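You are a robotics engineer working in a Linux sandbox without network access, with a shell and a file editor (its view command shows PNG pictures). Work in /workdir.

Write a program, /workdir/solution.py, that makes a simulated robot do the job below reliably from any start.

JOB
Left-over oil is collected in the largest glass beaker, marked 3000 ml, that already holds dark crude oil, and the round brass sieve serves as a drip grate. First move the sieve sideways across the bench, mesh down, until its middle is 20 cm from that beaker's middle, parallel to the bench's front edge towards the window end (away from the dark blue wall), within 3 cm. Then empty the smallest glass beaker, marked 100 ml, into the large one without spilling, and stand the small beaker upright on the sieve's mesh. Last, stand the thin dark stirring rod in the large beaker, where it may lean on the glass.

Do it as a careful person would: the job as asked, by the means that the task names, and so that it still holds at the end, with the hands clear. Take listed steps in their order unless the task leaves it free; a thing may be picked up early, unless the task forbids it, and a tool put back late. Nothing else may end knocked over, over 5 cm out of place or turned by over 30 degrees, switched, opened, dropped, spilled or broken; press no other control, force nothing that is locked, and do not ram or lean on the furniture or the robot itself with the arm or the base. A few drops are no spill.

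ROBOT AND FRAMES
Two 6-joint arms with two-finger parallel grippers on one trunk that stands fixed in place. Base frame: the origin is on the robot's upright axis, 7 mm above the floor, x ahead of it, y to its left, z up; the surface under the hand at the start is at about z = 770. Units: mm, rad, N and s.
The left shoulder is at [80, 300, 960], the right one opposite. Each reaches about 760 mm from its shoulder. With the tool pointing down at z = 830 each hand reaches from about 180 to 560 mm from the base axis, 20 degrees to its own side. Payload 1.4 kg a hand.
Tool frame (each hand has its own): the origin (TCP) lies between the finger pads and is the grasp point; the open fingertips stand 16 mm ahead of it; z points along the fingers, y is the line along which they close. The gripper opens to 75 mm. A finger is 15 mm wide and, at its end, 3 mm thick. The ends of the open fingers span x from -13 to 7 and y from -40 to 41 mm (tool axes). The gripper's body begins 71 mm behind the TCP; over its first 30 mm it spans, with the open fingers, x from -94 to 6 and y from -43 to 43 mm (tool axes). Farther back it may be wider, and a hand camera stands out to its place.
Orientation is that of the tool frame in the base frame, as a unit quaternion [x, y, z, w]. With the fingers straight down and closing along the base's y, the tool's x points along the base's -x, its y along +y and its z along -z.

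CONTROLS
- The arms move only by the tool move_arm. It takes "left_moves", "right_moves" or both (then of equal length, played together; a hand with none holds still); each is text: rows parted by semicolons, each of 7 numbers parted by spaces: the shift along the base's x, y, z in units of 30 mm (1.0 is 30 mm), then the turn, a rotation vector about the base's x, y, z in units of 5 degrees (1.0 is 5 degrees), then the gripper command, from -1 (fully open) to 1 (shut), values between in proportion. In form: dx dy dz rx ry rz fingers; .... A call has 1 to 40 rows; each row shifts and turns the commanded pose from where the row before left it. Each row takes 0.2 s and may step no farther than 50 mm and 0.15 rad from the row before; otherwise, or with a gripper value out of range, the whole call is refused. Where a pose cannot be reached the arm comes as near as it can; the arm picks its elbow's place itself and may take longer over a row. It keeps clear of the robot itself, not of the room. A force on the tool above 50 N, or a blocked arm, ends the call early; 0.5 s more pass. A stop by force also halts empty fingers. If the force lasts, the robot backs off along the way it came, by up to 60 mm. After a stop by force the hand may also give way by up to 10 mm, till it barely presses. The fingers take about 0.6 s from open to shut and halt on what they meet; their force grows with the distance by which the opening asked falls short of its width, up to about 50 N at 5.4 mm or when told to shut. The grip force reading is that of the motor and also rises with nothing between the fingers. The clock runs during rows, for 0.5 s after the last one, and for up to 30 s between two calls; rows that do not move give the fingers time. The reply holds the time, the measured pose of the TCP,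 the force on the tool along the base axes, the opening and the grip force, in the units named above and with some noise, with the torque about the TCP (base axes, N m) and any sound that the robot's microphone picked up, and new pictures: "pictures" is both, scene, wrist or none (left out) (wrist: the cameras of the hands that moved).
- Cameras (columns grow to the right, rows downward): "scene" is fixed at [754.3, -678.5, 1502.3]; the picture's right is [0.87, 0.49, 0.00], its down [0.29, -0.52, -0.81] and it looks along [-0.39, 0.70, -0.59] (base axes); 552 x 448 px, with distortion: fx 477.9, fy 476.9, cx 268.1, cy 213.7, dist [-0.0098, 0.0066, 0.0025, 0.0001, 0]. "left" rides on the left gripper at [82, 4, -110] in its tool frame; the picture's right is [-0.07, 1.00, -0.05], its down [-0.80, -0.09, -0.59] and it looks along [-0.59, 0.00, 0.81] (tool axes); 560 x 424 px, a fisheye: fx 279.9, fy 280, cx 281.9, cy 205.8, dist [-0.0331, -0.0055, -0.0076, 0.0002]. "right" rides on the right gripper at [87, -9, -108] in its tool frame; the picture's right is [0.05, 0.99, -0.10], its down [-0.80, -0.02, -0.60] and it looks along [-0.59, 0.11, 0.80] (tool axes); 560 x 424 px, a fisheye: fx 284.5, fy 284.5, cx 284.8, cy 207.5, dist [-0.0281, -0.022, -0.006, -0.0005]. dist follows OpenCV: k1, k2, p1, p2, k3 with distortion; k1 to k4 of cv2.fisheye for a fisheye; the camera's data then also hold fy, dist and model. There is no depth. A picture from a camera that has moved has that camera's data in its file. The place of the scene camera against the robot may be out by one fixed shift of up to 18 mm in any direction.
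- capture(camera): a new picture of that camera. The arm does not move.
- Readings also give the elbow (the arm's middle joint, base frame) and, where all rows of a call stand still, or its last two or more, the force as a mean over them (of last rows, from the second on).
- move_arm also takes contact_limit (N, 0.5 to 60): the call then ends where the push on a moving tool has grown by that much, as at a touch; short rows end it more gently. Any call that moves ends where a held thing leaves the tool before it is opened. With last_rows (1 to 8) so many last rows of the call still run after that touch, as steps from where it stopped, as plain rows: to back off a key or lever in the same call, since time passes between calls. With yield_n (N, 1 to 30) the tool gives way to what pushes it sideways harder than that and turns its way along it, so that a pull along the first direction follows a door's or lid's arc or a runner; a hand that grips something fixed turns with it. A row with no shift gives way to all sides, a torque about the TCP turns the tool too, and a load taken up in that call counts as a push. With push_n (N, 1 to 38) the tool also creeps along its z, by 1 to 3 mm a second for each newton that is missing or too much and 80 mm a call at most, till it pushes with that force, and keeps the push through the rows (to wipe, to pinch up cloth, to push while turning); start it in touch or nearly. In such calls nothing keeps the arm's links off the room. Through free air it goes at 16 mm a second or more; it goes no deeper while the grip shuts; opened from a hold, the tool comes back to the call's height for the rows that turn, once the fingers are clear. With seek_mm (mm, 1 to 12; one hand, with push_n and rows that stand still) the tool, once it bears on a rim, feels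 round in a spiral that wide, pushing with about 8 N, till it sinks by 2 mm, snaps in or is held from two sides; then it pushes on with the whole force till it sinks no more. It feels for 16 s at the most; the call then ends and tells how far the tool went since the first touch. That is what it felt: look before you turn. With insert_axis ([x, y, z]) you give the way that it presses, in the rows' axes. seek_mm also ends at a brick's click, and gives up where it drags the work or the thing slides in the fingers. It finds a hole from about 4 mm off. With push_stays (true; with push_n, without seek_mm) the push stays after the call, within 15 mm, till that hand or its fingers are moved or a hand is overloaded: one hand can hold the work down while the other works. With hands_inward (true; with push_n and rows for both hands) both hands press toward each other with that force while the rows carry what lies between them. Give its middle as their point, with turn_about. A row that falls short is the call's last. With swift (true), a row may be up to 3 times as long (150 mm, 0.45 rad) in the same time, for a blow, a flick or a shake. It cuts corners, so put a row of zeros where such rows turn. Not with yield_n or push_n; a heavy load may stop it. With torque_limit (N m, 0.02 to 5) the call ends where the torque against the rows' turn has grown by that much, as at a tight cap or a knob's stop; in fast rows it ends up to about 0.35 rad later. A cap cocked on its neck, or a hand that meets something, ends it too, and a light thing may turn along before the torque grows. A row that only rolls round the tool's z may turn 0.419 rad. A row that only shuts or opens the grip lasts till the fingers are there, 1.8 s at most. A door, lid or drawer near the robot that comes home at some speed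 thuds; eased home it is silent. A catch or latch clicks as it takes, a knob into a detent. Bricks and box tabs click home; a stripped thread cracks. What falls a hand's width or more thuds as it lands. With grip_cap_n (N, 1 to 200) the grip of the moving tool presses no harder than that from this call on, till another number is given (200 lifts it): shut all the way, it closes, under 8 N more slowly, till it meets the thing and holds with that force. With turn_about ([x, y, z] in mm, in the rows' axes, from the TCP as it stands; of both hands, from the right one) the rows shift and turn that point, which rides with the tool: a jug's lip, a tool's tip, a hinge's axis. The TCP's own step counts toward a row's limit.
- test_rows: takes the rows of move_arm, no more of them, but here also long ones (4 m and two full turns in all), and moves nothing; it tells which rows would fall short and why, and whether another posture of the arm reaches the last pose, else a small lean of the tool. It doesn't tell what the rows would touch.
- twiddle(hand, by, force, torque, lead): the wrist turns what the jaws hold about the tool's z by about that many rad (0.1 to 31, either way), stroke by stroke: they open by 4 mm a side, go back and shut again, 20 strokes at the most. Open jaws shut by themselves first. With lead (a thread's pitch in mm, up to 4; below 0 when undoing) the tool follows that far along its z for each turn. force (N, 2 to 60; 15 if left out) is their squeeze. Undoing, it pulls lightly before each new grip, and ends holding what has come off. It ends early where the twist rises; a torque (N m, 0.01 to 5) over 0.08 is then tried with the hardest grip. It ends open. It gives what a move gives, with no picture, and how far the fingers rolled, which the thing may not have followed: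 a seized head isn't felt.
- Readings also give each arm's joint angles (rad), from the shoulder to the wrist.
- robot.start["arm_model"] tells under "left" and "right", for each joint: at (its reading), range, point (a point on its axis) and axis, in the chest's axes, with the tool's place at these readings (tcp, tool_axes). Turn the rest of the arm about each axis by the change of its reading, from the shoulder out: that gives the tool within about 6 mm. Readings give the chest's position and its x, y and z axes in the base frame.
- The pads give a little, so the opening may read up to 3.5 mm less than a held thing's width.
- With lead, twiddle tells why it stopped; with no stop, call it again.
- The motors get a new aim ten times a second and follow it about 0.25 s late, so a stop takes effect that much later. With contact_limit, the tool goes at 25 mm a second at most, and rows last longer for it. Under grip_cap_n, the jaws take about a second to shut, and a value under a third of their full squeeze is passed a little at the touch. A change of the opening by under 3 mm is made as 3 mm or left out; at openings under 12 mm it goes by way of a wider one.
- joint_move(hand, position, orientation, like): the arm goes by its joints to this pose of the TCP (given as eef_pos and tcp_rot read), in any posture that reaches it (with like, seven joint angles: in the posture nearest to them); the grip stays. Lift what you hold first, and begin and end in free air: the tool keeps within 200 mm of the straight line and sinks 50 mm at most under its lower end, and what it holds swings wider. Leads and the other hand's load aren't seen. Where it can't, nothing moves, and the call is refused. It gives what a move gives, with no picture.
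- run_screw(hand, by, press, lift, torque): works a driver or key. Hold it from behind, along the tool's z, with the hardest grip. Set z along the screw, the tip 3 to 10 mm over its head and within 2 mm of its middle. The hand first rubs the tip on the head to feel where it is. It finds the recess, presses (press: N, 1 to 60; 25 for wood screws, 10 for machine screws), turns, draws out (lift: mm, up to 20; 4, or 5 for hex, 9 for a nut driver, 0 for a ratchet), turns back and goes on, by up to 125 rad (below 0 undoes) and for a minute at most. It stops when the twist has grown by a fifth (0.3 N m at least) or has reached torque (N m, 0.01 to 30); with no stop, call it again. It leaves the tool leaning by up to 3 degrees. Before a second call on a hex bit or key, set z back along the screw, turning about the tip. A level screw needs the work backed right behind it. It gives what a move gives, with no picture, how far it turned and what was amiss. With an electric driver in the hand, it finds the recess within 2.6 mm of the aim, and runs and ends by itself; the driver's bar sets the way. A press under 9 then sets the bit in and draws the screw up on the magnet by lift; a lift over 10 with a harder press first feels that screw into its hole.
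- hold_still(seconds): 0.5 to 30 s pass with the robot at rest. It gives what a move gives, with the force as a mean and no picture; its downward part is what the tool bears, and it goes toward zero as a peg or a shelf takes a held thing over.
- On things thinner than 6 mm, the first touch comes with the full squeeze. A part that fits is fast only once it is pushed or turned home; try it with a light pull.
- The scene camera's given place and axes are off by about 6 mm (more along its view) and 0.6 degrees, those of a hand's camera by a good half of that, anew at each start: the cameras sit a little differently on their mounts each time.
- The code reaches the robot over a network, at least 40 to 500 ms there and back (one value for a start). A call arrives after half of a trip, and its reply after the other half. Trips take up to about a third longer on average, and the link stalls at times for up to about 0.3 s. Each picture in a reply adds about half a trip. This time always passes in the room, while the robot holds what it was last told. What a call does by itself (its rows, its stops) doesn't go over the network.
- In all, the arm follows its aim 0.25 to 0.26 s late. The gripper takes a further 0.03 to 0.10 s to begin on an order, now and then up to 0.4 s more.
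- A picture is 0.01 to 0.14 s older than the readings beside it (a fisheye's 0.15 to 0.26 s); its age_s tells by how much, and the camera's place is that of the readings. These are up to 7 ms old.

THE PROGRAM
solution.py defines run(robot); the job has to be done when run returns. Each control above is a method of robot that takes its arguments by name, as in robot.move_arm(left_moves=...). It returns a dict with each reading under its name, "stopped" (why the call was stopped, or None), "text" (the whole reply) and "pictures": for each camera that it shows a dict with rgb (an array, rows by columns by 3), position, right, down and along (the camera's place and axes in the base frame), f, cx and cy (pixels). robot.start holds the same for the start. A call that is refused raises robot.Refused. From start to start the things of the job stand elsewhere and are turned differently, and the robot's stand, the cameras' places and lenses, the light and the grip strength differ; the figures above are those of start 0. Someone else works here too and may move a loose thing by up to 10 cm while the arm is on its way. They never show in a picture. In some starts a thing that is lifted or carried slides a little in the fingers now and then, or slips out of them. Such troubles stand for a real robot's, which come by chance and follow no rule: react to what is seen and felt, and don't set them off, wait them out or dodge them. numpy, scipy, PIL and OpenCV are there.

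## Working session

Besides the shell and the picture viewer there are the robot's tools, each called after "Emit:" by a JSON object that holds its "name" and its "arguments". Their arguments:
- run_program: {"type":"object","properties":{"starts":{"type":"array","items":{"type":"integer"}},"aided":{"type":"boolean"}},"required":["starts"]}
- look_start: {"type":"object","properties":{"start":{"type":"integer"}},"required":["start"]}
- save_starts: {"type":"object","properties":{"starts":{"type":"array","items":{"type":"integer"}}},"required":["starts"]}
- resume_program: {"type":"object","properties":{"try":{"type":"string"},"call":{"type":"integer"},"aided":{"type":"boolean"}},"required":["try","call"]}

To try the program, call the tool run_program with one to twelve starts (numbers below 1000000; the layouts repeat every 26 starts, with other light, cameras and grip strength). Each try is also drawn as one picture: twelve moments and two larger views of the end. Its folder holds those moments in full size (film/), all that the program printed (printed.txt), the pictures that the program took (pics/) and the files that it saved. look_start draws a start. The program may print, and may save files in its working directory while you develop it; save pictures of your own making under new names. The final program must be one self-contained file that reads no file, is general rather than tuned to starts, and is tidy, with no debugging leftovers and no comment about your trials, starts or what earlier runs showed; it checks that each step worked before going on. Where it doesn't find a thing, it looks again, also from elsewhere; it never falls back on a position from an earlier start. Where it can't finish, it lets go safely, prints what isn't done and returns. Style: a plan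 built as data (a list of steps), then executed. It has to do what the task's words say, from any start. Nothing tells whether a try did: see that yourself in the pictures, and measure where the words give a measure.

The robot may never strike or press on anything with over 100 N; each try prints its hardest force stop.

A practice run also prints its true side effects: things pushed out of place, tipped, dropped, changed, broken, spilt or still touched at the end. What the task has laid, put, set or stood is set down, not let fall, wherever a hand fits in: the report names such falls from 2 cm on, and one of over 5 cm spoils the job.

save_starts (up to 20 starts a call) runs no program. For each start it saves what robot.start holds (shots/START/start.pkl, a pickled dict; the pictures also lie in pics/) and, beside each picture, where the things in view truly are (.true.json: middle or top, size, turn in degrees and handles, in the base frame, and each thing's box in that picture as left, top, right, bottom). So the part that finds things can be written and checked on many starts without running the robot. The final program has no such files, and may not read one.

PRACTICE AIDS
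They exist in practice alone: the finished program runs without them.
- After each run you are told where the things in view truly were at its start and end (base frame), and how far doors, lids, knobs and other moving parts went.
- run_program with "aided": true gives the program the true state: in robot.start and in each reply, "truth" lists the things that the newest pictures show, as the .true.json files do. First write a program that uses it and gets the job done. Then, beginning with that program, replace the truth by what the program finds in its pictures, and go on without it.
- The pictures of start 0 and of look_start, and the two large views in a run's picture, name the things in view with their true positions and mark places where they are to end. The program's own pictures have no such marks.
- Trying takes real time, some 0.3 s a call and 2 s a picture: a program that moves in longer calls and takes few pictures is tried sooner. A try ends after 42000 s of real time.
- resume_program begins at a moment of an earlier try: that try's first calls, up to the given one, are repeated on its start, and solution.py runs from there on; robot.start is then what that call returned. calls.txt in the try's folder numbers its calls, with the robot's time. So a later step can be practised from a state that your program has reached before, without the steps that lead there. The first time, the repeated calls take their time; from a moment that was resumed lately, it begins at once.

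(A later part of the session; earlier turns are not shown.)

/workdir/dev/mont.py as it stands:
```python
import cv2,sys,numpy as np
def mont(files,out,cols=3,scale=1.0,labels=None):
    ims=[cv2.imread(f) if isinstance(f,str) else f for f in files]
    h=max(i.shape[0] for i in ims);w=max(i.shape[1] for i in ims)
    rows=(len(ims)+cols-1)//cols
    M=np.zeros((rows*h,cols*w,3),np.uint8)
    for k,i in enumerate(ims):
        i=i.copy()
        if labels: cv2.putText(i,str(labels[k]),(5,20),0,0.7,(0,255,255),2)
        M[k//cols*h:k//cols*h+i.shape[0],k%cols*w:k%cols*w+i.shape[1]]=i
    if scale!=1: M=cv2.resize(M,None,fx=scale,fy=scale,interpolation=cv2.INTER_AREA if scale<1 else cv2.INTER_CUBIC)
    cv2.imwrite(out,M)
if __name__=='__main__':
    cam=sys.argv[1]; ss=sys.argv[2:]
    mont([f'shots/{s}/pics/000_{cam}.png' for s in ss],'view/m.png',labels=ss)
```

View /workdir/runs/004_start3/film.png

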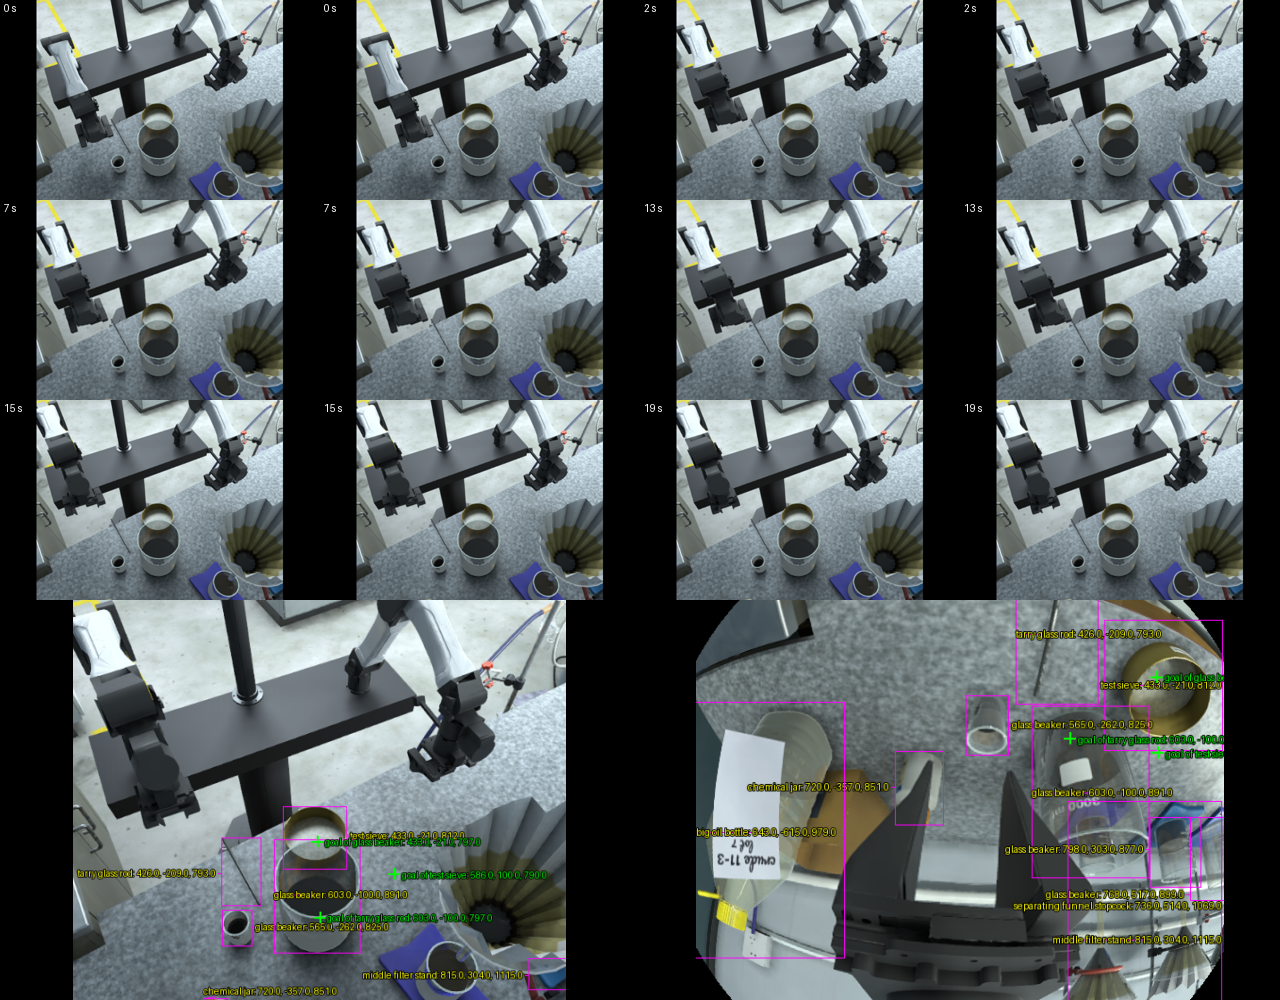

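```bash
cd /workdir && cat > dev/base.py <<'E'
import math
import numpy as np, cv2
from scipy.spatial.transform import Rotation

UP = np.array([0.0, 0.0, 1.0])
def rot(v): return Rotation.from_rotvec(np.asarray(v,float)).as_matrix()
def rotvec(R): return Rotation.from_matrix(R).as_rotvec()
def rx(a): c,s=math.cos(a),math.sin(a); return np.array([[1,0,0],[0,c,-s],[0,s,c]])
def ry(a): c,s=math.cos(a),math.sin(a); return np.array([[c,0,s],[0,1,0],[-s,0,c]])
def rz(a): c,s=math.cos(a),math.sin(a); return np.array([[c,-s,0],[s,c,0],[0,0,1]])
D=math.pi/180
def attitude(heading,pitch,roll=0.0): return rz(heading)@ry(math.pi/2+pitch)@rz(roll)
HUB={'left':np.array([60.,300,960]),'right':np.array([60.,-300,960])}
L1,L2,L3,BEND=264.0,252.25,74.0,0.2402
TOOL=np.array([44.,0,166.3])
LO=np.array([-2.5,-1.536,BEND,-1.536,-1.536,-2.059]); HI=np.array([2.5,2.059,3.054,1.536,1.536,2.059])
def fk(h,q,chain=False):
    Z=rz(q[0]); s=HUB[h]+20*Z[:,0]
    e=s+L1*(Z@ry(q[1]))[:,2]; w=e+L2*(Z@ry(q[1]+q[2]-BEND))[:,2]
    F=Z@ry(q[1]+q[2]+q[3]); w5=w+L3*F[:,2]; R=F@rx(q[4])@rz(q[5]); p=w5+R@TOOL
    return (p,R,(s,e,w,w5,F)) if chain else (p,R)
def ik(h,p,R):
    w5=p-R@TOOL-HUB[h]; q1=math.atan2(w5[1],w5[0]); M=rz(-q1)@R; z=M[:,2]
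    q5=-math.asin(max(-1,min(1,z[1]))); t=math.atan2(z[0],z[2])
    if t<-math.pi/4: t+=2*math.pi
    N=rx(-q5)@ry(-t)@M; q6=math.atan2(N[1,0],N[0,0])
    a=math.hypot(w5[0],w5[1])-20-L3*math.sin(t); b=w5[2]-L3*math.cos(t); d=math.hypot(a,b)
    c=(d*d-L1*L1-L2*L2)/(2*L1*L2)
    if abs(c)>1: return None
    e=math.acos(c); q2=math.atan2(a,b)-math.atan2(L2*math.sin(e),L1+L2*math.cos(e))
    q=np.array([q1,q2,e+BEND,t-q2-e-BEND,q5,q6])
    return q if (q>=LO).all() and (q<=HI).all() else None
def joints(h,r):
    a=r[h+'_joint angles']; s=1 if h=='right' else -1
    return np.array([s*a[0],a[1],a[3],a[4],s*(a[5]-math.pi/2),s*a[6]])
def pose(h,r): return np.array(r[h+'_eef_pos']),Rotation.from_quat(r[h+'_tcp_rot']).as_matrix()

class Cam:
    def __init__(s,pic):
        s.rgb=pic.get('rgb'); s.p=np.array(pic['position'],float)
        s.R=Rotation.from_matrix(np.array([pic['right'],pic['down'],pic['along']]).T).as_matrix()
        s.f=np.array([pic['f'],pic.get('fy',pic['f'])]); s.c=np.array([pic['cx'],pic['cy']]); s.k=np.array(pic['dist']); s.fish=pic['model']=='fisheye'
    def project(s,P,p=None,R=None):
        Q=(np.asarray(P,float)-(s.p if p is None else p))@(s.R if R is None else R); k=s.k
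        if s.fish:
            r=np.maximum(np.hypot(Q[...,0],Q[...,1]),1e-9); t=np.arctan2(r,Q[...,2]); t2=np.minimum(t*t,1.7)
            g=t*(1+t2*(k[0]+t2*(k[1]+t2*(k[2]+t2*k[3]))))/r
            return Q[...,:2]*g[...,None]*s.f+s.c
        x=Q[...,0]/Q[...,2]; y=Q[...,1]/Q[...,2]; r2=x*x+y*y; g=1+r2*(k[0]+r2*(k[1]+r2*k[4]))
        return np.stack([x*g+2*k[2]*x*y+k[3]*(r2+2*x*x),y*g+k[2]*(r2+2*y*y)+2*k[3]*x*y],-1)*s.f+s.c

def rows_for(path,p,R,g):
    out=[]
    for p2,R2 in path:
        d=(p2-p)/30; w=rotvec(R2@R.T)/(5*D); out.append(' '.join(f'{v:.4f}' for v in [*d,*w,g])); p,R=p2,R2
    return out
def jmove(robot,r,goals,g=-1,pictures='none'):
    n=1
    for h,q in goals.items():
        q0=joints(h,r); n=max(n,int(np.ceil(max(np.abs(q-q0).max()/0.07,np.linalg.norm(rotvec(fk(h,q)[1]@fk(h,q0)[1].T))/0.09))))
    rows={h:rows_for([fk(h,joints(h,r)+(q-joints(h,r))*(i+1)/n) for i in range(n)]+[fk(h,q)]*2,*pose(h,r),g) for h,q in goals.items()}
    for i in range(0,n+2,40):
        r=robot.move_arm(**{h+'_moves':';'.join(v[i:i+40]) for h,v in rows.items()},pictures=pictures if i+40>=n+2 else 'none')
    return r
E
cat > solution.py <<'E'
import sys, pickle
sys.path.insert(0,'/workdir/dev')
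from base import *
def run(robot):
    r=robot.start; log=[r]
    r=robot.move_arm(right_moves=';'.join(['-0.3 0 1 0 0 0 -1']*4),left_moves=';'.join(['-0.3 0 1 0 0 0 -1']*4))
    def Q(az,q2,fore,pitch,q5=0,q6=0): return np.array([az,q2,fore-q2,90+pitch-fore,q5,q6])*D
    seq=[(Q(10,0,85,80),Q(-10,0,85,80)),
         (Q(25,5,70,65),Q(-35,5,70,65)),
         (Q(25,30,75,70),Q(-25,30,75,70)),
         (Q(25,-30,70,55),Q(-35,-30,70,55)),
         (Q(25,-30,70,50,0,60),Q(-35,-30,70,50,0,60)),
         (Q(25,-30,70,50,0,-60),Q(-35,-30,70,50,0,-60)),
         (Q(0,-10,70,50,-30,0),Q(-10,-10,70,50,30,0)),
         (Q(25,5,70,65),Q(-35,5,70,65))]
    for a,b in seq:
        r=jmove(robot,r,{'right':a,'left':b},pictures='both'); log.append(r)
        for h,q in (('right',a),('left',b)):
            print(h,r['stopped'],np.round(pose(h,r)[0]),np.round(pose(h,r)[0]-fk(h,q)[0],1),np.round((joints(h,r)-q)/D,1),np.round(pose(h,r)[0]-fk(h,joints(h,r))[0],1))
    pickle.dump(log, open('log.pkl','wb'))
E
cat > dev/truecam.py <<'E'
import sys,pickle,json,itertools
sys.path.insert(0,'/workdir/dev')
from base import *
from scipy.optimize import least_squares
def corners(t):
    c=np.array(t['centre']);s=np.array(t['size'])/2
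    return c+(np.array(list(itertools.product([-1,1],repeat=3)))*s)@rz(t['yaw']*D).T
if __name__=='__main__':
    for s in [0,3]:
      d=pickle.load(open(f'/workdir/shots/{s}/start.pkl','rb'))
      for n in ['scene','right']:
        c=Cam(d['pictures'][n])
        for t in json.load(open(f'/workdir/shots/{s}/pics/000_{n}.true.json'))['things']:
            if 'box' in t and 'size' in t and t['tilt']==0:
                u=c.project(corners(t)); a=np.linspace(0,6.283,60); R=t['size'][0]/2
                v=c.project(np.concatenate([np.stack([t['centre'][0]+R*np.cos(a),t['centre'][1]+R*np.sin(a),a*0+z],1) for z in t['foot_top_z']]))
                print(n,t['name'],t['box'],np.round([*u.min(0),*u.max(0)]),np.round([*v.min(0),*v.max(0)]))
    log=pickle.load(open('/workdir/runs/004_start3/log.pkl','rb'))
    for k in (2,3): print(type(log[k]['truth']), str(log[k]['truth'])[:700])
E
python3 dev/truecam.py
```

```text
scene test sieve [223, 253, 295, 318] [205. 249. 303. 334.] [219. 257. 290. 323.]
scene glass beaker [199, 359, 233, 411] [190. 359. 235. 421.] [196. 364. 229. 416.]
scene glass beaker [255, 248, 355, 398] [238. 244. 369. 415.] [253. 253. 349. 401.]
scene chemical jar [102, 379, 162, 450] [ 85. 377. 165. 473.] [ 94. 379. 159. 471.]
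scene sample bottle [427, 161, 451, 201] [420. 161. 448. 206.] [420. 162. 448. 205.]
scene glass beaker [484, 210, 547, 248] [474. 150. 568. 255.] [476. 153. 562. 250.]
scene glass beaker [465, 220, 543, 302] [448. 213. 546. 312.] [458. 218. 534. 305.]
right test sieve [391, 166, 505, 289] [383. 145. 526. 276.] [401. 155. 512. 274.]
right glass beaker [205, 239, 264, 321] [219. 238. 275. 319.] [222. 239. 274. 319.]
right glass beaker [282, 258, 463, 442] [273. 240. 460. 442.] [295. 257. 445. 440.]
right chemical jar [48, 171, 163, 327] [ 41. 168. 176. 332.] [ 53. 180. 163. 331.]
right sample bottle [519, 275, 556, 329] [534. 263. 562. 305.] [537. 265. 560. 302.]
right glass beaker [445, 307, 539, 411] [475. 304. 537. 385.] [481. 310. 531. 381.]
right glass beaker [405, 331, 488, 413] [428. 326. 488. 395.] [434. 329. 485. 393.]
scene test sieve [235, 231, 306, 301] [227. 223. 322. 314.] [239. 233. 309. 303.]
scene glass beaker [167, 347, 200, 387] [168. 346. 209. 392.] [173. 349. 206. 388.]
scene glass beaker [225, 268, 321, 395] [228. 270. 327. 396.] [230. 271. 323. 395.]
scene chemical jar [146, 446, 173, 450] [124. 431. 204. 514.] [135. 441. 195. 505.]
scene middle filter stand [510, 401, 559, 436] [ 440.   15. 1005.  436.] [472.  55. 892. 398.]
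right test sieve [484, 148, 591, 299] [463. 143. 601. 287.] [483. 154. 589. 284.]
right glass beaker [282, 267, 341, 353] [264. 254. 343. 354.] [276. 262. 333. 350.]
right glass beaker [360, 256, 565, 484] [338. 247. 526. 474.] [362. 265. 514. 469.]
right glass beaker [475, 326, 570, 436] [489. 337. 545. 412.] [495. 339. 543. 411.]
right middle filter stand [401, 310, 578, 521] [463. 317. 582. 575.] [482. 333. 555. 571.]
right glass beaker [511, 315, 591, 436] [535. 313. 591. 402.] [541. 319. 585. 397.]
right big oil bottle [-41, 239, 178, 525] [-113.  200.  120.  529.] [-73. 224.  98. 526.]
<class 'list'> [{'name': 'test sieve', 'centre': [433.0, -21.0, 812.0], 'size': [147.0, 144.0, 44.0], 'yaw': -85.0, 'tilt': 0, 'foot_top_z': [790.0, 834.0]}, {'name': 'long bench filter stretch', 'top': [489.0, 190.0, 790.0], 'size': [392.0, 235.0], 'yaw': -85.0}, {'name': 'glass beaker', 'centre': [565.0, -262.0, 825.0], 'size': [51.0, 51.0, 71.0], 'yaw': 47.0, 'tilt': 0, 'foot_top_z': [790.0, 861.0]}, {'name': 'glass beaker', 'centre': [603.0, -100.0, 891.0], 'size': [153.0, 153.0, 201.0], 'yaw': -25.0, 'tilt': 0, 'foot_top_z': [790.0, 991.0]}, {'name': 'tarry glass rod', 'centre': [426.0, -209.0, 793.0], 'size': [7.0, 7.0, 196.0], 'yaw': -85.0, 'tilt': 90, 'foot_top_z': [790.0, 796.0]}, {'name': 'chemic
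<class 'list'> [{'name': 'test sieve', 'centre': [433.0, -21.0, 812.0], 'size': [147.0, 144.0, 44.0], 'yaw': -85.0, 'tilt': 0, 'foot_top_z': [790.0, 834.0]}, {'name': 'long bench filter stretch', 'top': [489.0, 190.0, 790.0], 'size': [392.0, 235.0], 'yaw': -85.0}, {'name': 'glass beaker', 'centre': [565.0, -262.0, 825.0], 'size': [51.0, 51.0, 71.0], 'yaw': 47.0, 'tilt': 0, 'foot_top_z': [790.0, 861.0]}, {'name': 'glass beaker', 'centre': [603.0, -100.0, 891.0], 'size': [153.0, 153.0, 201.0], 'yaw': -25.0, 'tilt': 0, 'foot_top_z': [790.0, 991.0]}, {'name': 'tarry glass rod', 'centre': [426.0, -209.0, 793.0], 'size': [7.0, 7.0, 196.0], 'yaw': -85.0, 'tilt': 90, 'foot_top_z': [790.0, 796.0]}, {'name': 'chemic
```

Emit:
{"name": "run_program", "arguments": {"starts": [0,1,7,10], "aided": true}}

```text
start 0: the program ran to its end; ended at 31 s after 9 calls; force stops 0; side effects: none; picture: runs/005_start0/film.png
truly, at the start (base frame, mm): test sieve middle [387.0, -76.0, 791.0], turned -96.0 degrees; long bench filter stretch top [481.0, 119.0, 770.0], turned -96.0 degrees; glass beaker middle [451.0, -320.0, 804.0], turned -180.0 degrees; glass beaker middle [537.0, -184.0, 869.0], turned -36.0 degrees; tarry glass rod middle [344.0, -257.0, 773.0], turned -96.0 degrees; chemical jar middle [386.0, -443.0, 830.0], turned 113.0 degrees; sample bottle middle [618.0, 463.0, 820.0], turned -167.0 degrees; glass beaker middle [814.0, 383.0, 877.0], turned -76.0 degrees; separating funnel stopcock middle [783.0, 386.0, 1046.0], turned to 0.0 degrees (shut 0.0, open 90.0); glass beaker middle [802.0, 170.0, 855.0], turned -126.0 degrees; hose stand first clamp screw middle [235.0, 694.0, 821.0], turned to 0.0 degrees (shut 0.0, open 360.0)
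truly, at the end (base frame, mm): test sieve middle [387.0, -76.0, 791.0], turned -96.0 degrees; long bench filter stretch top [481.0, 119.0, 770.0], turned -96.0 degrees; glass beaker middle [451.0, -320.0, 804.0], turned -180.0 degrees; glass beaker middle [537.0, -184.0, 869.0], turned -36.0 degrees; tarry glass rod middle [344.0, -257.0, 773.0], turned -96.0 degrees; chemical jar middle [386.0, -443.0, 830.0], turned 113.0 degrees
truly, parts that move: separating funnel stopcock turns from 0 (shut) to 90 (open) degrees: 0 at the start, 0 to 0 on the way, 0 at the end; hose stand first clamp screw turns from 0 (shut) to 360 (open) degrees: 0 at the start, 0 to 0 on the way, 0 at the end
right None [ 313. -257. 1064.] [-0.2 -1.9  3.4] [-0.5 -0.7 -0.2 -0.1 -0.1  0. ] [-0.3  0.  -0.3]
left None [ 316.  256. 1065.] [2.6 1.1 3.8] [ 0.4  0.2 -1.2  0.3  0.1  0.4] [ 0.  -0.2 -0.4]
right None [ 346. -167. 1129.] [0.7 0.3 1.9] [-0.   0.4 -1.   0.5  0.  -0.2] [-0.2  0.2 -0.3]
left None [ 314.  122. 1129.] [-3.7  2.2  1.8] [ 0.1 -0.8  0.5  0.3  0.1 -0.3] [-0.1 -0.4  0.3]
right None [ 433. -125. 1071.] [-2.  -0.2  1.5] [ 0.1 -0.8  0.9 -0.4  0.1  0. ] [-0.2  0.3  0. ]
left None [ 434.  124. 1070.] [-0.9 -1.2  1. ] [-0.3 -0.2 -0.   0.  -0.2 -0.1] [ 0.3  0.3 -0.5]
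right None [ 243. -216. 1105.] [ 2.2  0.2 -1.3] [-0.6  0.9 -0.3  0.1 -0.5 -0.6] [-0.3  0.2  0. ]
left None [ 225.  185. 1106.] [ 1.3 -0.6 -0.5] [ 0.4  0.5 -0.2  0.   0.6  0.5] [ 0.   0.3 -0. ]
right None [ 256. -167. 1128.] [-0.8 -1.4 -2.3] [ 0.1 -0.1  0.3  0.2  0.4 -0.5] [0.1 0.1 0.2]
left None [ 274.  196. 1129.] [-0.9 -0.1 -2. ] [-0.1 -0.1  0.3  0.  -0.  -0.5] [ 0.1 -0.1 -0.1]
right None [ 290. -233. 1130.] [ 0.2  1.7 -0.7] [-0.   0.4 -0.3  0.1 -0.4  0.9] [ 0.   0.  -0.4]
left None [ 232.  134. 1131.] [ 1.  -0.   0.4] [-0.2  0.7 -0.8  0.5 -0.4  0.9] [-0.2 -0.2 -0.1]
right None [ 350. -218. 1165.] [-0.2 -0.7  0. ] [ 0.3  0.1 -0.5  0.4  0.7 -0.5] [ 0.1 -0.2 -0.5]
left None [ 331.  168. 1165.] [-0.9  0.2  0.5] [-0.1 -0.  -0.3  0.4 -0.4 -0.7] [ 0.3 -0.1 -0.3]
right None [ 347. -166. 1130.] [1.7 0.9 3.5] [-0.4  0.1 -0.8 -0.1 -0.8 -0.1] [-0.1  0.2  0.2]
left None [ 319.  119. 1128.] [ 1.9 -1.   1.4] [ 0.5 -0.2  0.1 -0.7  0.8  0.3] [-0.4 -0.3  0. ]

start 1: the program ran to its end; ended at 31 s after 9 calls; force stops 0; side effects: none; picture: runs/005_start1/film.png
truly, at the start (base frame, mm): test sieve middle [435.0, -6.0, 851.0], turned -78.0 degrees; glass beaker middle [555.0, -244.0, 865.0], turned -119.0 degrees; glass beaker middle [606.0, -72.0, 933.0], turned -24.0 degrees; tarry glass rod middle [422.0, -191.0, 832.0], turned -84.0 degrees; sample bottle middle [575.0, -418.0, 882.0], turned -75.0 degrees; sample bottle middle [501.0, 583.0, 882.0], turned -34.0 degrees; glass beaker middle [797.0, 355.0, 919.0], turned -114.0 degrees; middle filter stand middle [815.0, 357.0, 1168.0], turned -84.0 degrees
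truly, at the end (base frame, mm): test sieve middle [435.0, -6.0, 851.0], turned -78.0 degrees; long bench filter stretch top [478.0, 228.0, 828.0], turned -84.0 degrees; glass beaker middle [555.0, -244.0, 865.0], turned -119.0 degrees; glass beaker middle [606.0, -72.0, 933.0], turned -24.0 degrees; tarry glass rod middle [422.0, -191.0, 832.0], turned -84.0 degrees; sample bottle middle [575.0, -418.0, 882.0], turned -75.0 degrees
right None [ 316. -256. 1066.] [ 3.1 -0.6  4.7] [-0.4  0.3 -1.4  0.4 -0.3 -0.2] [ 0.3 -0.   0. ]
left None [ 317.  255. 1064.] [ 3.7 -0.1  3.5] [ 0.4  0.1 -1.  -0.2  0.5  0.2] [-0.2  0.2 -0.3]
right None [ 340. -168. 1127.] [-4.4 -1.3 -0.1] [ 0.3 -0.8  0.8  0.2  0.4  0.2] [-0.1  0.  -0.4]
left None [ 314.  122. 1129.] [-3.7  1.8  2.1] [-0.2 -0.7  0.1  0.5 -0.1 -0. ] [ 0.1 -0.1 -0.5]
right None [ 437. -124. 1073.] [1.9 0.8 3.9] [-0.   0.4 -1.4  0.4  0.1 -0.1] [-0.   0.6  0.8]
left None [ 434.  124. 1072.] [-1.  -1.3  2.5] [-0.4  0.6 -1.7  1.2 -0.6 -0.4] [-0.1 -0.2 -0.2]
right None [ 242. -216. 1105.] [ 1.   0.2 -2. ] [-0.4  0.9 -0.3  0.5 -0.5 -0.3] [0.3 0.1 0. ]
left None [ 226.  188. 1104.] [ 2.3  2.  -2.8] [ 1.4 -0.   0.7 -0.5  0.9  0.9] [-0.2  0.   0.1]
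right None [ 256. -167. 1128.] [-1.5 -1.3 -2.1] [ 0.4 -0.4  0.5  0.1  0.8 -0.2] [-0.   0.4 -0. ]
left None [ 272.  195. 1127.] [-2.4 -1.1 -4. ] [-0.7 -0.1  0.7  0.1 -0.4 -0.7] [-0.2 -0.3  0.3]
right None [ 290. -235. 1130.] [ 0.6 -0.  -0.6] [-0.5  0.4 -0.4  0.3 -0.6  0.3] [ 0.3 -0.1 -0.6]
left None [ 233.  134. 1132.] [ 1.9 -0.1  1.1] [-0.5  0.8 -1.   0.6 -1.   0.2] [ 0.4 -0.   0. ]
right None [ 349. -216. 1165.] [-1.1  0.4  0.4] [ 0.6 -0.2 -0.1  0.2  0.9 -0.4] [0.1 0.  0.5]
left None [ 329.  168. 1166.] [-2.1  0.7  0.9] [ 0.1 -0.3 -0.   0.4  0.  -0.3] [0.4 0.  0. ]
right None [ 346. -167. 1129.] [ 1.1 -0.2  2.3] [-0.6 -0.2 -0.2 -0.3 -1.1  0. ] [ 0.  -0.5  0. ]
left None [ 319.  119. 1129.] [ 1.4 -0.9  2.1] [ 0.2  0.2 -0.6  0.   0.6  0.4] [0.3 0.2 0.4]

start 7: the program ran to its end; ended at 30 s after 9 calls; force stops 0; side effects: none; picture: runs/005_start7/film.png
truly, at the start (base frame, mm): test sieve middle [533.0, 88.0, 808.0], turned -83.0 degrees; long bench filter stretch top [581.0, 301.0, 786.0], turned -83.0 degrees; glass beaker middle [677.0, -141.0, 822.0], turned 112.0 degrees; glass beaker middle [705.0, 15.0, 887.0], turned -23.0 degrees; tarry glass rod middle [531.0, -100.0, 790.0], turned -83.0 degrees; foam tray middle [711.0, -356.0, 613.0], turned -77.0 degrees; big oil bottle middle [756.0, -481.0, 975.0], turned -81.0 degrees
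truly, at the end (base frame, mm): test sieve middle [533.0, 88.0, 808.0], turned -83.0 degrees; long bench filter stretch top [581.0, 301.0, 786.0], turned -83.0 degrees; glass beaker middle [677.0, -141.0, 822.0], turned 112.0 degrees; glass beaker middle [705.0, 15.0, 887.0], turned -23.0 degrees; tarry glass rod middle [531.0, -100.0, 790.0], turned -83.0 degrees
right None [ 317. -256. 1066.] [ 4.  -0.9  5.1] [-0.5  0.3 -1.5  0.2 -0.3 -0.1] [-0.2 -0.1 -0.1]
left None [ 315.  256. 1064.] [1.3 0.5 3.7] [ 0.1  0.  -0.9  0.3 -0.  -0. ] [ 0.   0.2 -0. ]
right None [ 342. -168. 1127.] [-2.9 -1.   0.2] [ 0.1 -0.5  0.4  0.3  0.1  0. ] [ 0.1  0.3 -0.1]
left None [ 315.  120. 1130.] [-2.9  0.1  3.5] [-0.3 -0.6 -0.2  0.3 -0.2 -0.5] [ 0.1 -0.2 -0.1]
right None [ 436. -125. 1072.] [0.4 0.1 2.3] [ 0.1 -0.3  0.1 -0.3  0.2 -0.1] [-0.  -0.1  0.3]
left None [ 437.  123. 1069.] [ 2.1 -1.9  0.1] [-0.2 -0.4  0.6 -1.1 -0.1  0.3] [ 0.1  0.  -0.5]
right None [ 241. -215. 1105.] [ 0.4  1.1 -1.4] [ 0.5  0.9 -0.4  0.6  0.3  0.4] [ 0.3 -0.3  0.1]
left None [ 223.  188. 1106.] [-0.4  2.5 -0.7] [ 0.8  1.2 -1.   1.6  0.3  0.2] [-0.1 -0.2  0.3]
right None [ 255. -167. 1128.] [-2.  -1.1 -3. ] [ 0.6 -0.5  0.7  0.1  0.9 -0. ] [0.2 0.1 0.2]
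left None [ 274.  196. 1128.] [-0.3  0.2 -2.4] [0.3 0.1 0.3 0.1 0.5 0.1] [0.  0.3 0.3]
right None [ 290. -234. 1130.] [ 0.5  1.2 -0.3] [-0.4  0.8 -0.8  0.5 -0.8  0.4] [-0.4 -0.  -0.6]
left None [ 231.  133. 1130.] [ 0.5 -1.2 -0.7] [-1.1  0.6 -0.5  0.3 -1.3 -0.3] [ 0.   0.2 -0.1]
right None [ 351. -218. 1165.] [ 0.3 -1.   0.2] [ 0.4  0.3 -0.7  0.5  1.1 -0.6] [-0.4  0.   0.1]
left None [ 330.  168. 1166.] [-1.1  0.6  1.1] [ 0.2 -0.1 -0.2  0.3  0.2 -0.1] [-0.1 -0.1  0. ]
right None [ 346. -166. 1129.] [0.9 0.8 2.2] [-0.4 -0.  -0.5  0.  -0.8  0.2] [ 0.3  0.5 -0.2]
left None [ 318.  119. 1128.] [ 0.6 -0.5  1.2] [ 0.1  0.1 -0.3  0.   0.3 -0.2] [0.2 0.2 0.3]

start 10: the program ran to its end; ended at 36 s after 9 calls; force stops 0; side effects: none; picture: runs/005_start10/film.png
truly, at the start (base frame, mm): test sieve middle [539.0, 130.0, 810.0], turned -52.0 degrees; long bench filter stretch top [468.0, 337.0, 787.0], turned -52.0 degrees; glass beaker middle [775.0, -6.0, 823.0], turned 116.0 degrees; glass beaker middle [724.0, 158.0, 888.0], turned 8.0 degrees; tarry glass rod middle [636.0, -31.0, 791.0], turned -52.0 degrees; reagent bottle middle [267.0, 582.0, 878.0], turned -110.0 degrees; glass beaker middle [663.0, 602.0, 874.0], turned -82.0 degrees; middle filter stand middle [677.0, 612.0, 1113.0], turned -52.0 degrees; glass beaker middle [832.0, 411.0, 862.0], turned -82.0 degrees
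truly, at the end (base frame, mm): test sieve middle [539.0, 130.0, 810.0], turned -52.0 degrees; long bench filter stretch top [468.0, 337.0, 787.0], turned -52.0 degrees; glass beaker middle [775.0, -6.0, 823.0], turned 116.0 degrees; glass beaker middle [724.0, 158.0, 888.0], turned 8.0 degrees; tarry glass rod middle [636.0, -31.0, 791.0], turned -52.0 degrees
right None [ 316. -253. 1066.] [2.7 1.9 5.3] [ 0.2  0.1 -1.4  0.3  0.   0.3] [ 0.1  0.4 -0.1]
left None [ 318.  258. 1064.] [5.1 2.2 3.4] [ 0.7  0.6 -1.4  0.1  0.1  0.2] [-0.  -0.1 -0.1]
right None [ 341. -169. 1128.] [-3.8 -2.1  1. ] [-0.1 -0.5  0.2  0.6 -0.1  0.2] [-0.  -0.3  0.2]
left None [ 314.  120. 1129.] [-3.7  0.   2. ] [-0.4 -0.2 -0.3  0.7 -0.1 -0.4] [-0.1  0.1  0.3]
right None [ 436. -124. 1071.] [1.3 1.2 1.9] [ 0.1  0.3 -0.8  0.1  0.1 -0.1] [-0.3  0.2  0.4]
left None [ 435.  124. 1072.] [ 0.  -0.7  3. ] [-0.2 -0.1 -0.5  0.1 -0.1  0.5] [-0.1  0.1  0.3]
right None [ 241. -215. 1106.] [ 0.3  0.4 -0.2] [-0.   0.5 -0.3  0.3 -0.2 -0.4] [-0.1 -0.1  0.2]
left None [ 223.  186. 1104.] [-0.1  0.  -2.5] [-0.3  0.4  0.2  0.2 -0.4 -0.4] [-0.   0.1  0.1]
right None [ 256. -168. 1128.] [-1.2 -1.6 -2.1] [-0.1 -0.   0.1  0.5  0.1 -0.2] [ 0.2 -0.1 -0.3]
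left None [ 273.  196. 1126.] [-1.6  0.2 -4.2] [ 0.2  0.1  0.4  0.4  0.5 -0.1] [ 0.  -0.2 -0.2]
right None [ 290. -234. 1131.] [0.8 1.1 0.2] [-0.4  0.6 -0.6  0.2 -0.7  0.4] [-0.4  0.1 -0.1]
left None [ 234.  133. 1132.] [ 2.7 -0.8  1.7] [-0.7  1.1 -1.3  0.6 -1.3 -0.1] [-0.   0.1  0.2]
right None [ 349. -217. 1164.] [-1.3  0.1 -0.8] [ 0.3 -0.1 -0.   0.3  0.5 -0.5] [-0.2  0.2  0. ]
left None [ 329.  166. 1166.] [-2.2 -1.2  1.2] [-0.4 -0.1 -0.3  0.4 -0.5 -1. ] [-0.1 -0.   0.2]
right None [ 347. -168. 1129.] [ 2.3 -0.9  2.2] [-0.7  0.1 -0.6  0.  -0.8 -0.3] [ 0.4  0.3 -0.1]
left None [ 320.  122. 1128.] [2.  1.9 1.6] [ 0.8 -0.1 -0.2 -0.1  0.7  0.6] [-0.1 -0.1  0.2]
```

```bash
cd /workdir && cat > /tmp/v.py <<'E'
import sys,pickle,cv2
sys.path.insert(0,'/workdir/dev')
from mont import mont
ims=[];lab=[]
for s in (1,7):
    log=pickle.load(open(f'runs/005_start{s}/log.pkl','rb'))
    for h in ('right','left'):
        for k in (1,2,3):
            ims.append(log[k]['pictures'][h]['rgb'][:,:,::-1]); lab.append(f'{s} {h} {k}')
mont(ims,'view/m.png',labels=lab)
E
python3 /tmp/v.py
```

```text
(no output)
```

View /workdir/view/m.png

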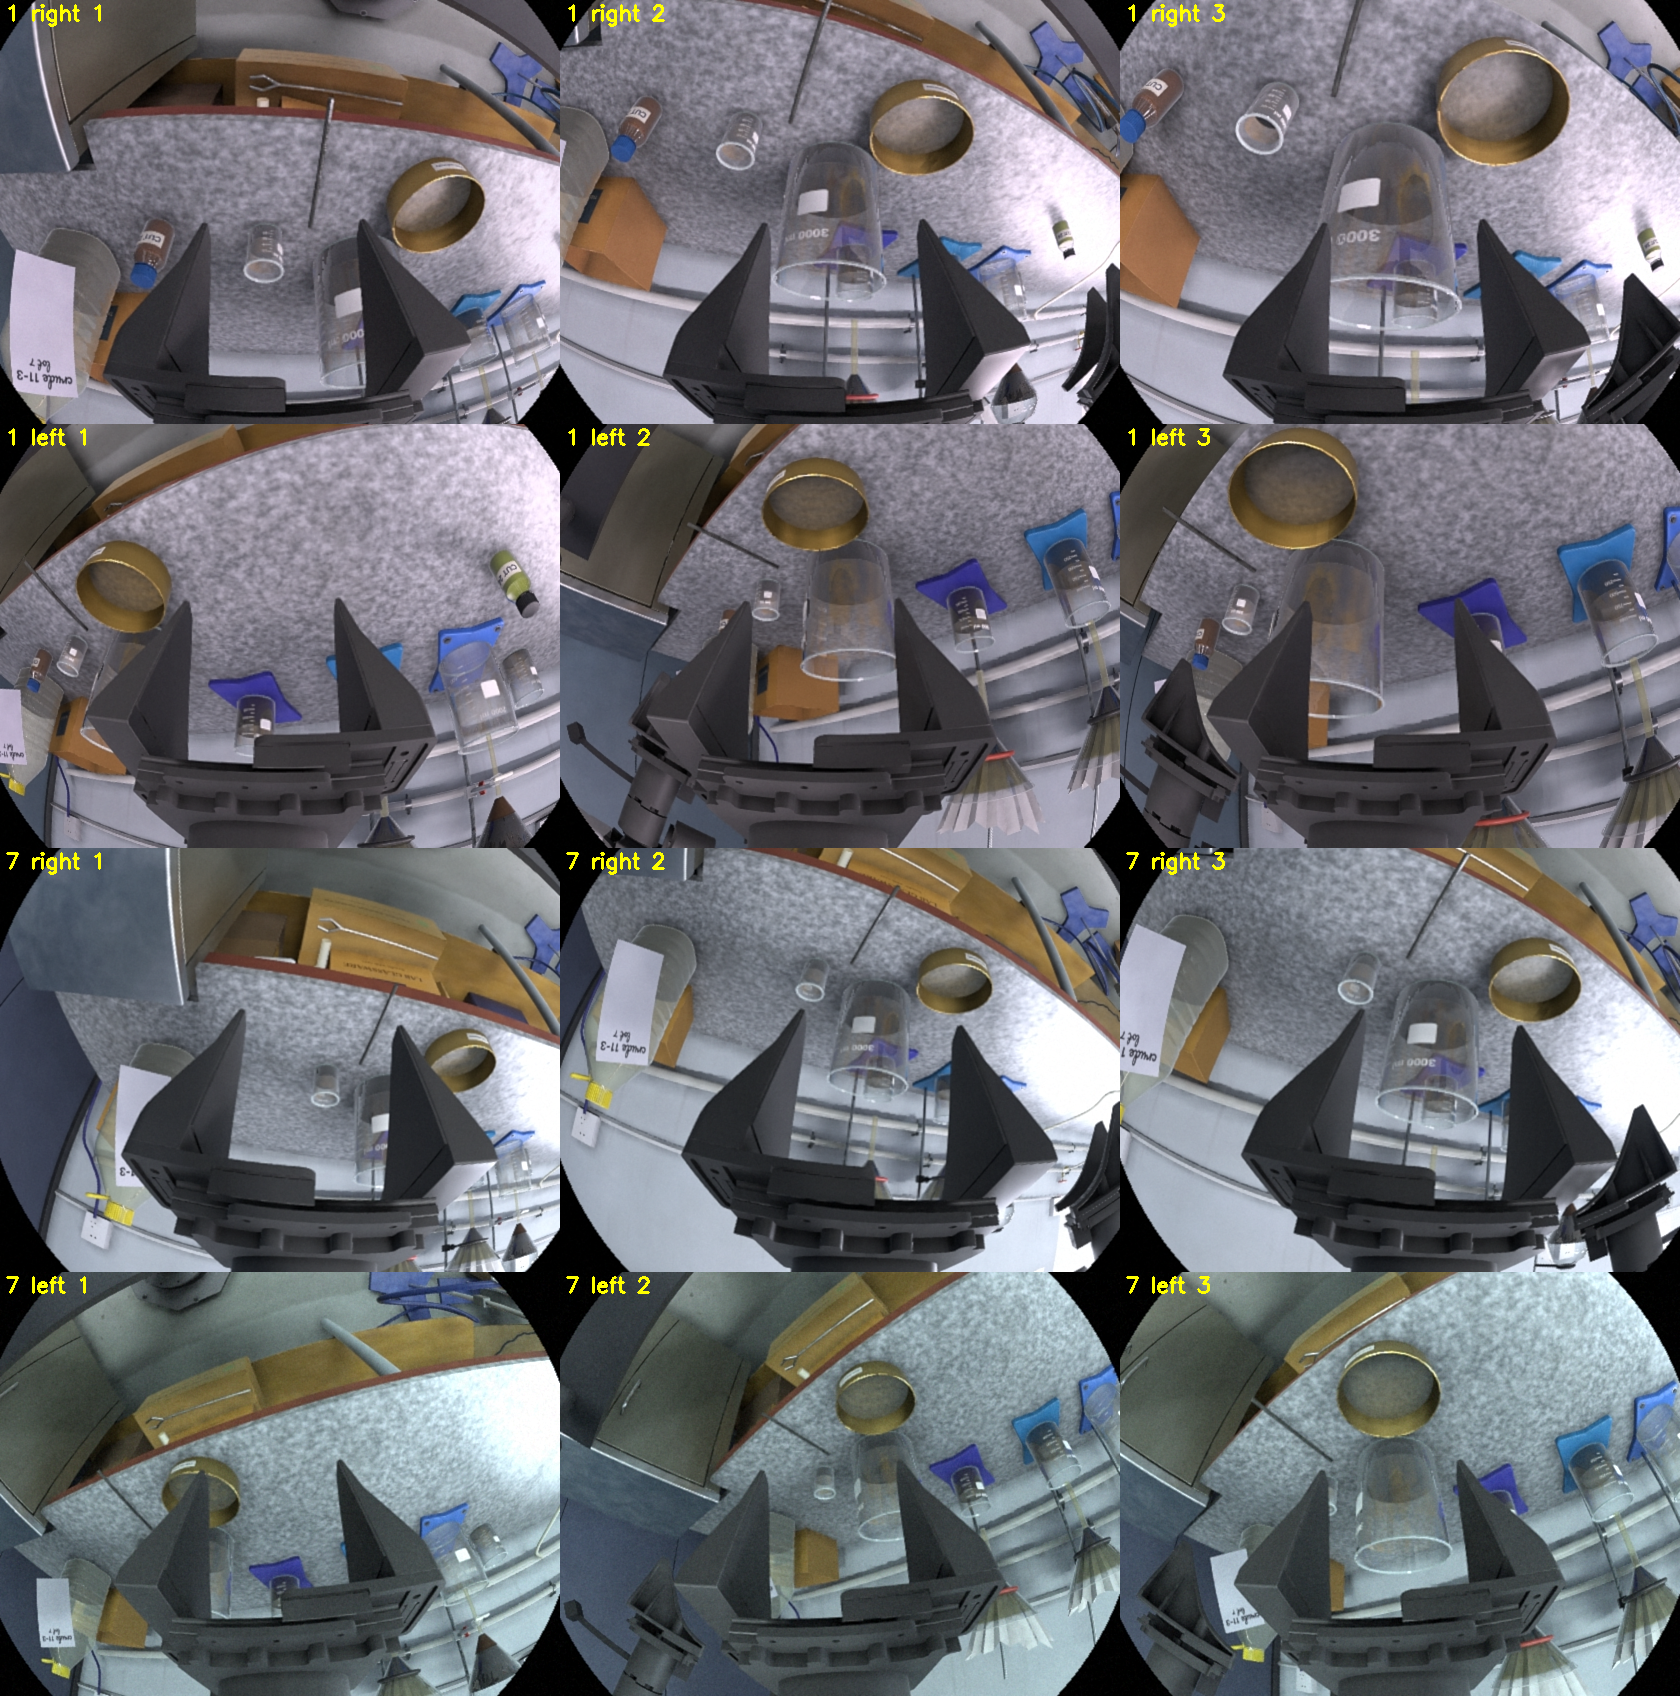

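```bash
cd /workdir && cat > /tmp/v.py <<'E'
import sys,pickle,cv2
sys.path.insert(0,'/workdir/dev')
from mont import mont
from base import *
ims=[];lab=[]
for s,z in ((1,828),(7,786)):
    log=pickle.load(open(f'runs/005_start{s}/log.pkl','rb'))
    X,Y=np.meshgrid(np.arange(300,1000,2.),np.arange(-550,550,2.),indexing='ij')
    P=np.stack([X,Y,X*0+z],-1)
    for h,k in (('right',1),('right',2),('scene',2),('left',1),('left',2),('scene',0)):
        c=Cam(log[k]['pictures'][h]); u=c.project(P).astype(np.float32)
        ims.append(cv2.remap(c.rgb[:,:,::-1],u[...,0],u[...,1],cv2.INTER_CUBIC)); lab.append(f'{s} {h} {k}')
mont(ims,'view/m.png',labels=lab)
E
python3 /tmp/v.py
```

```text
(no output)
```

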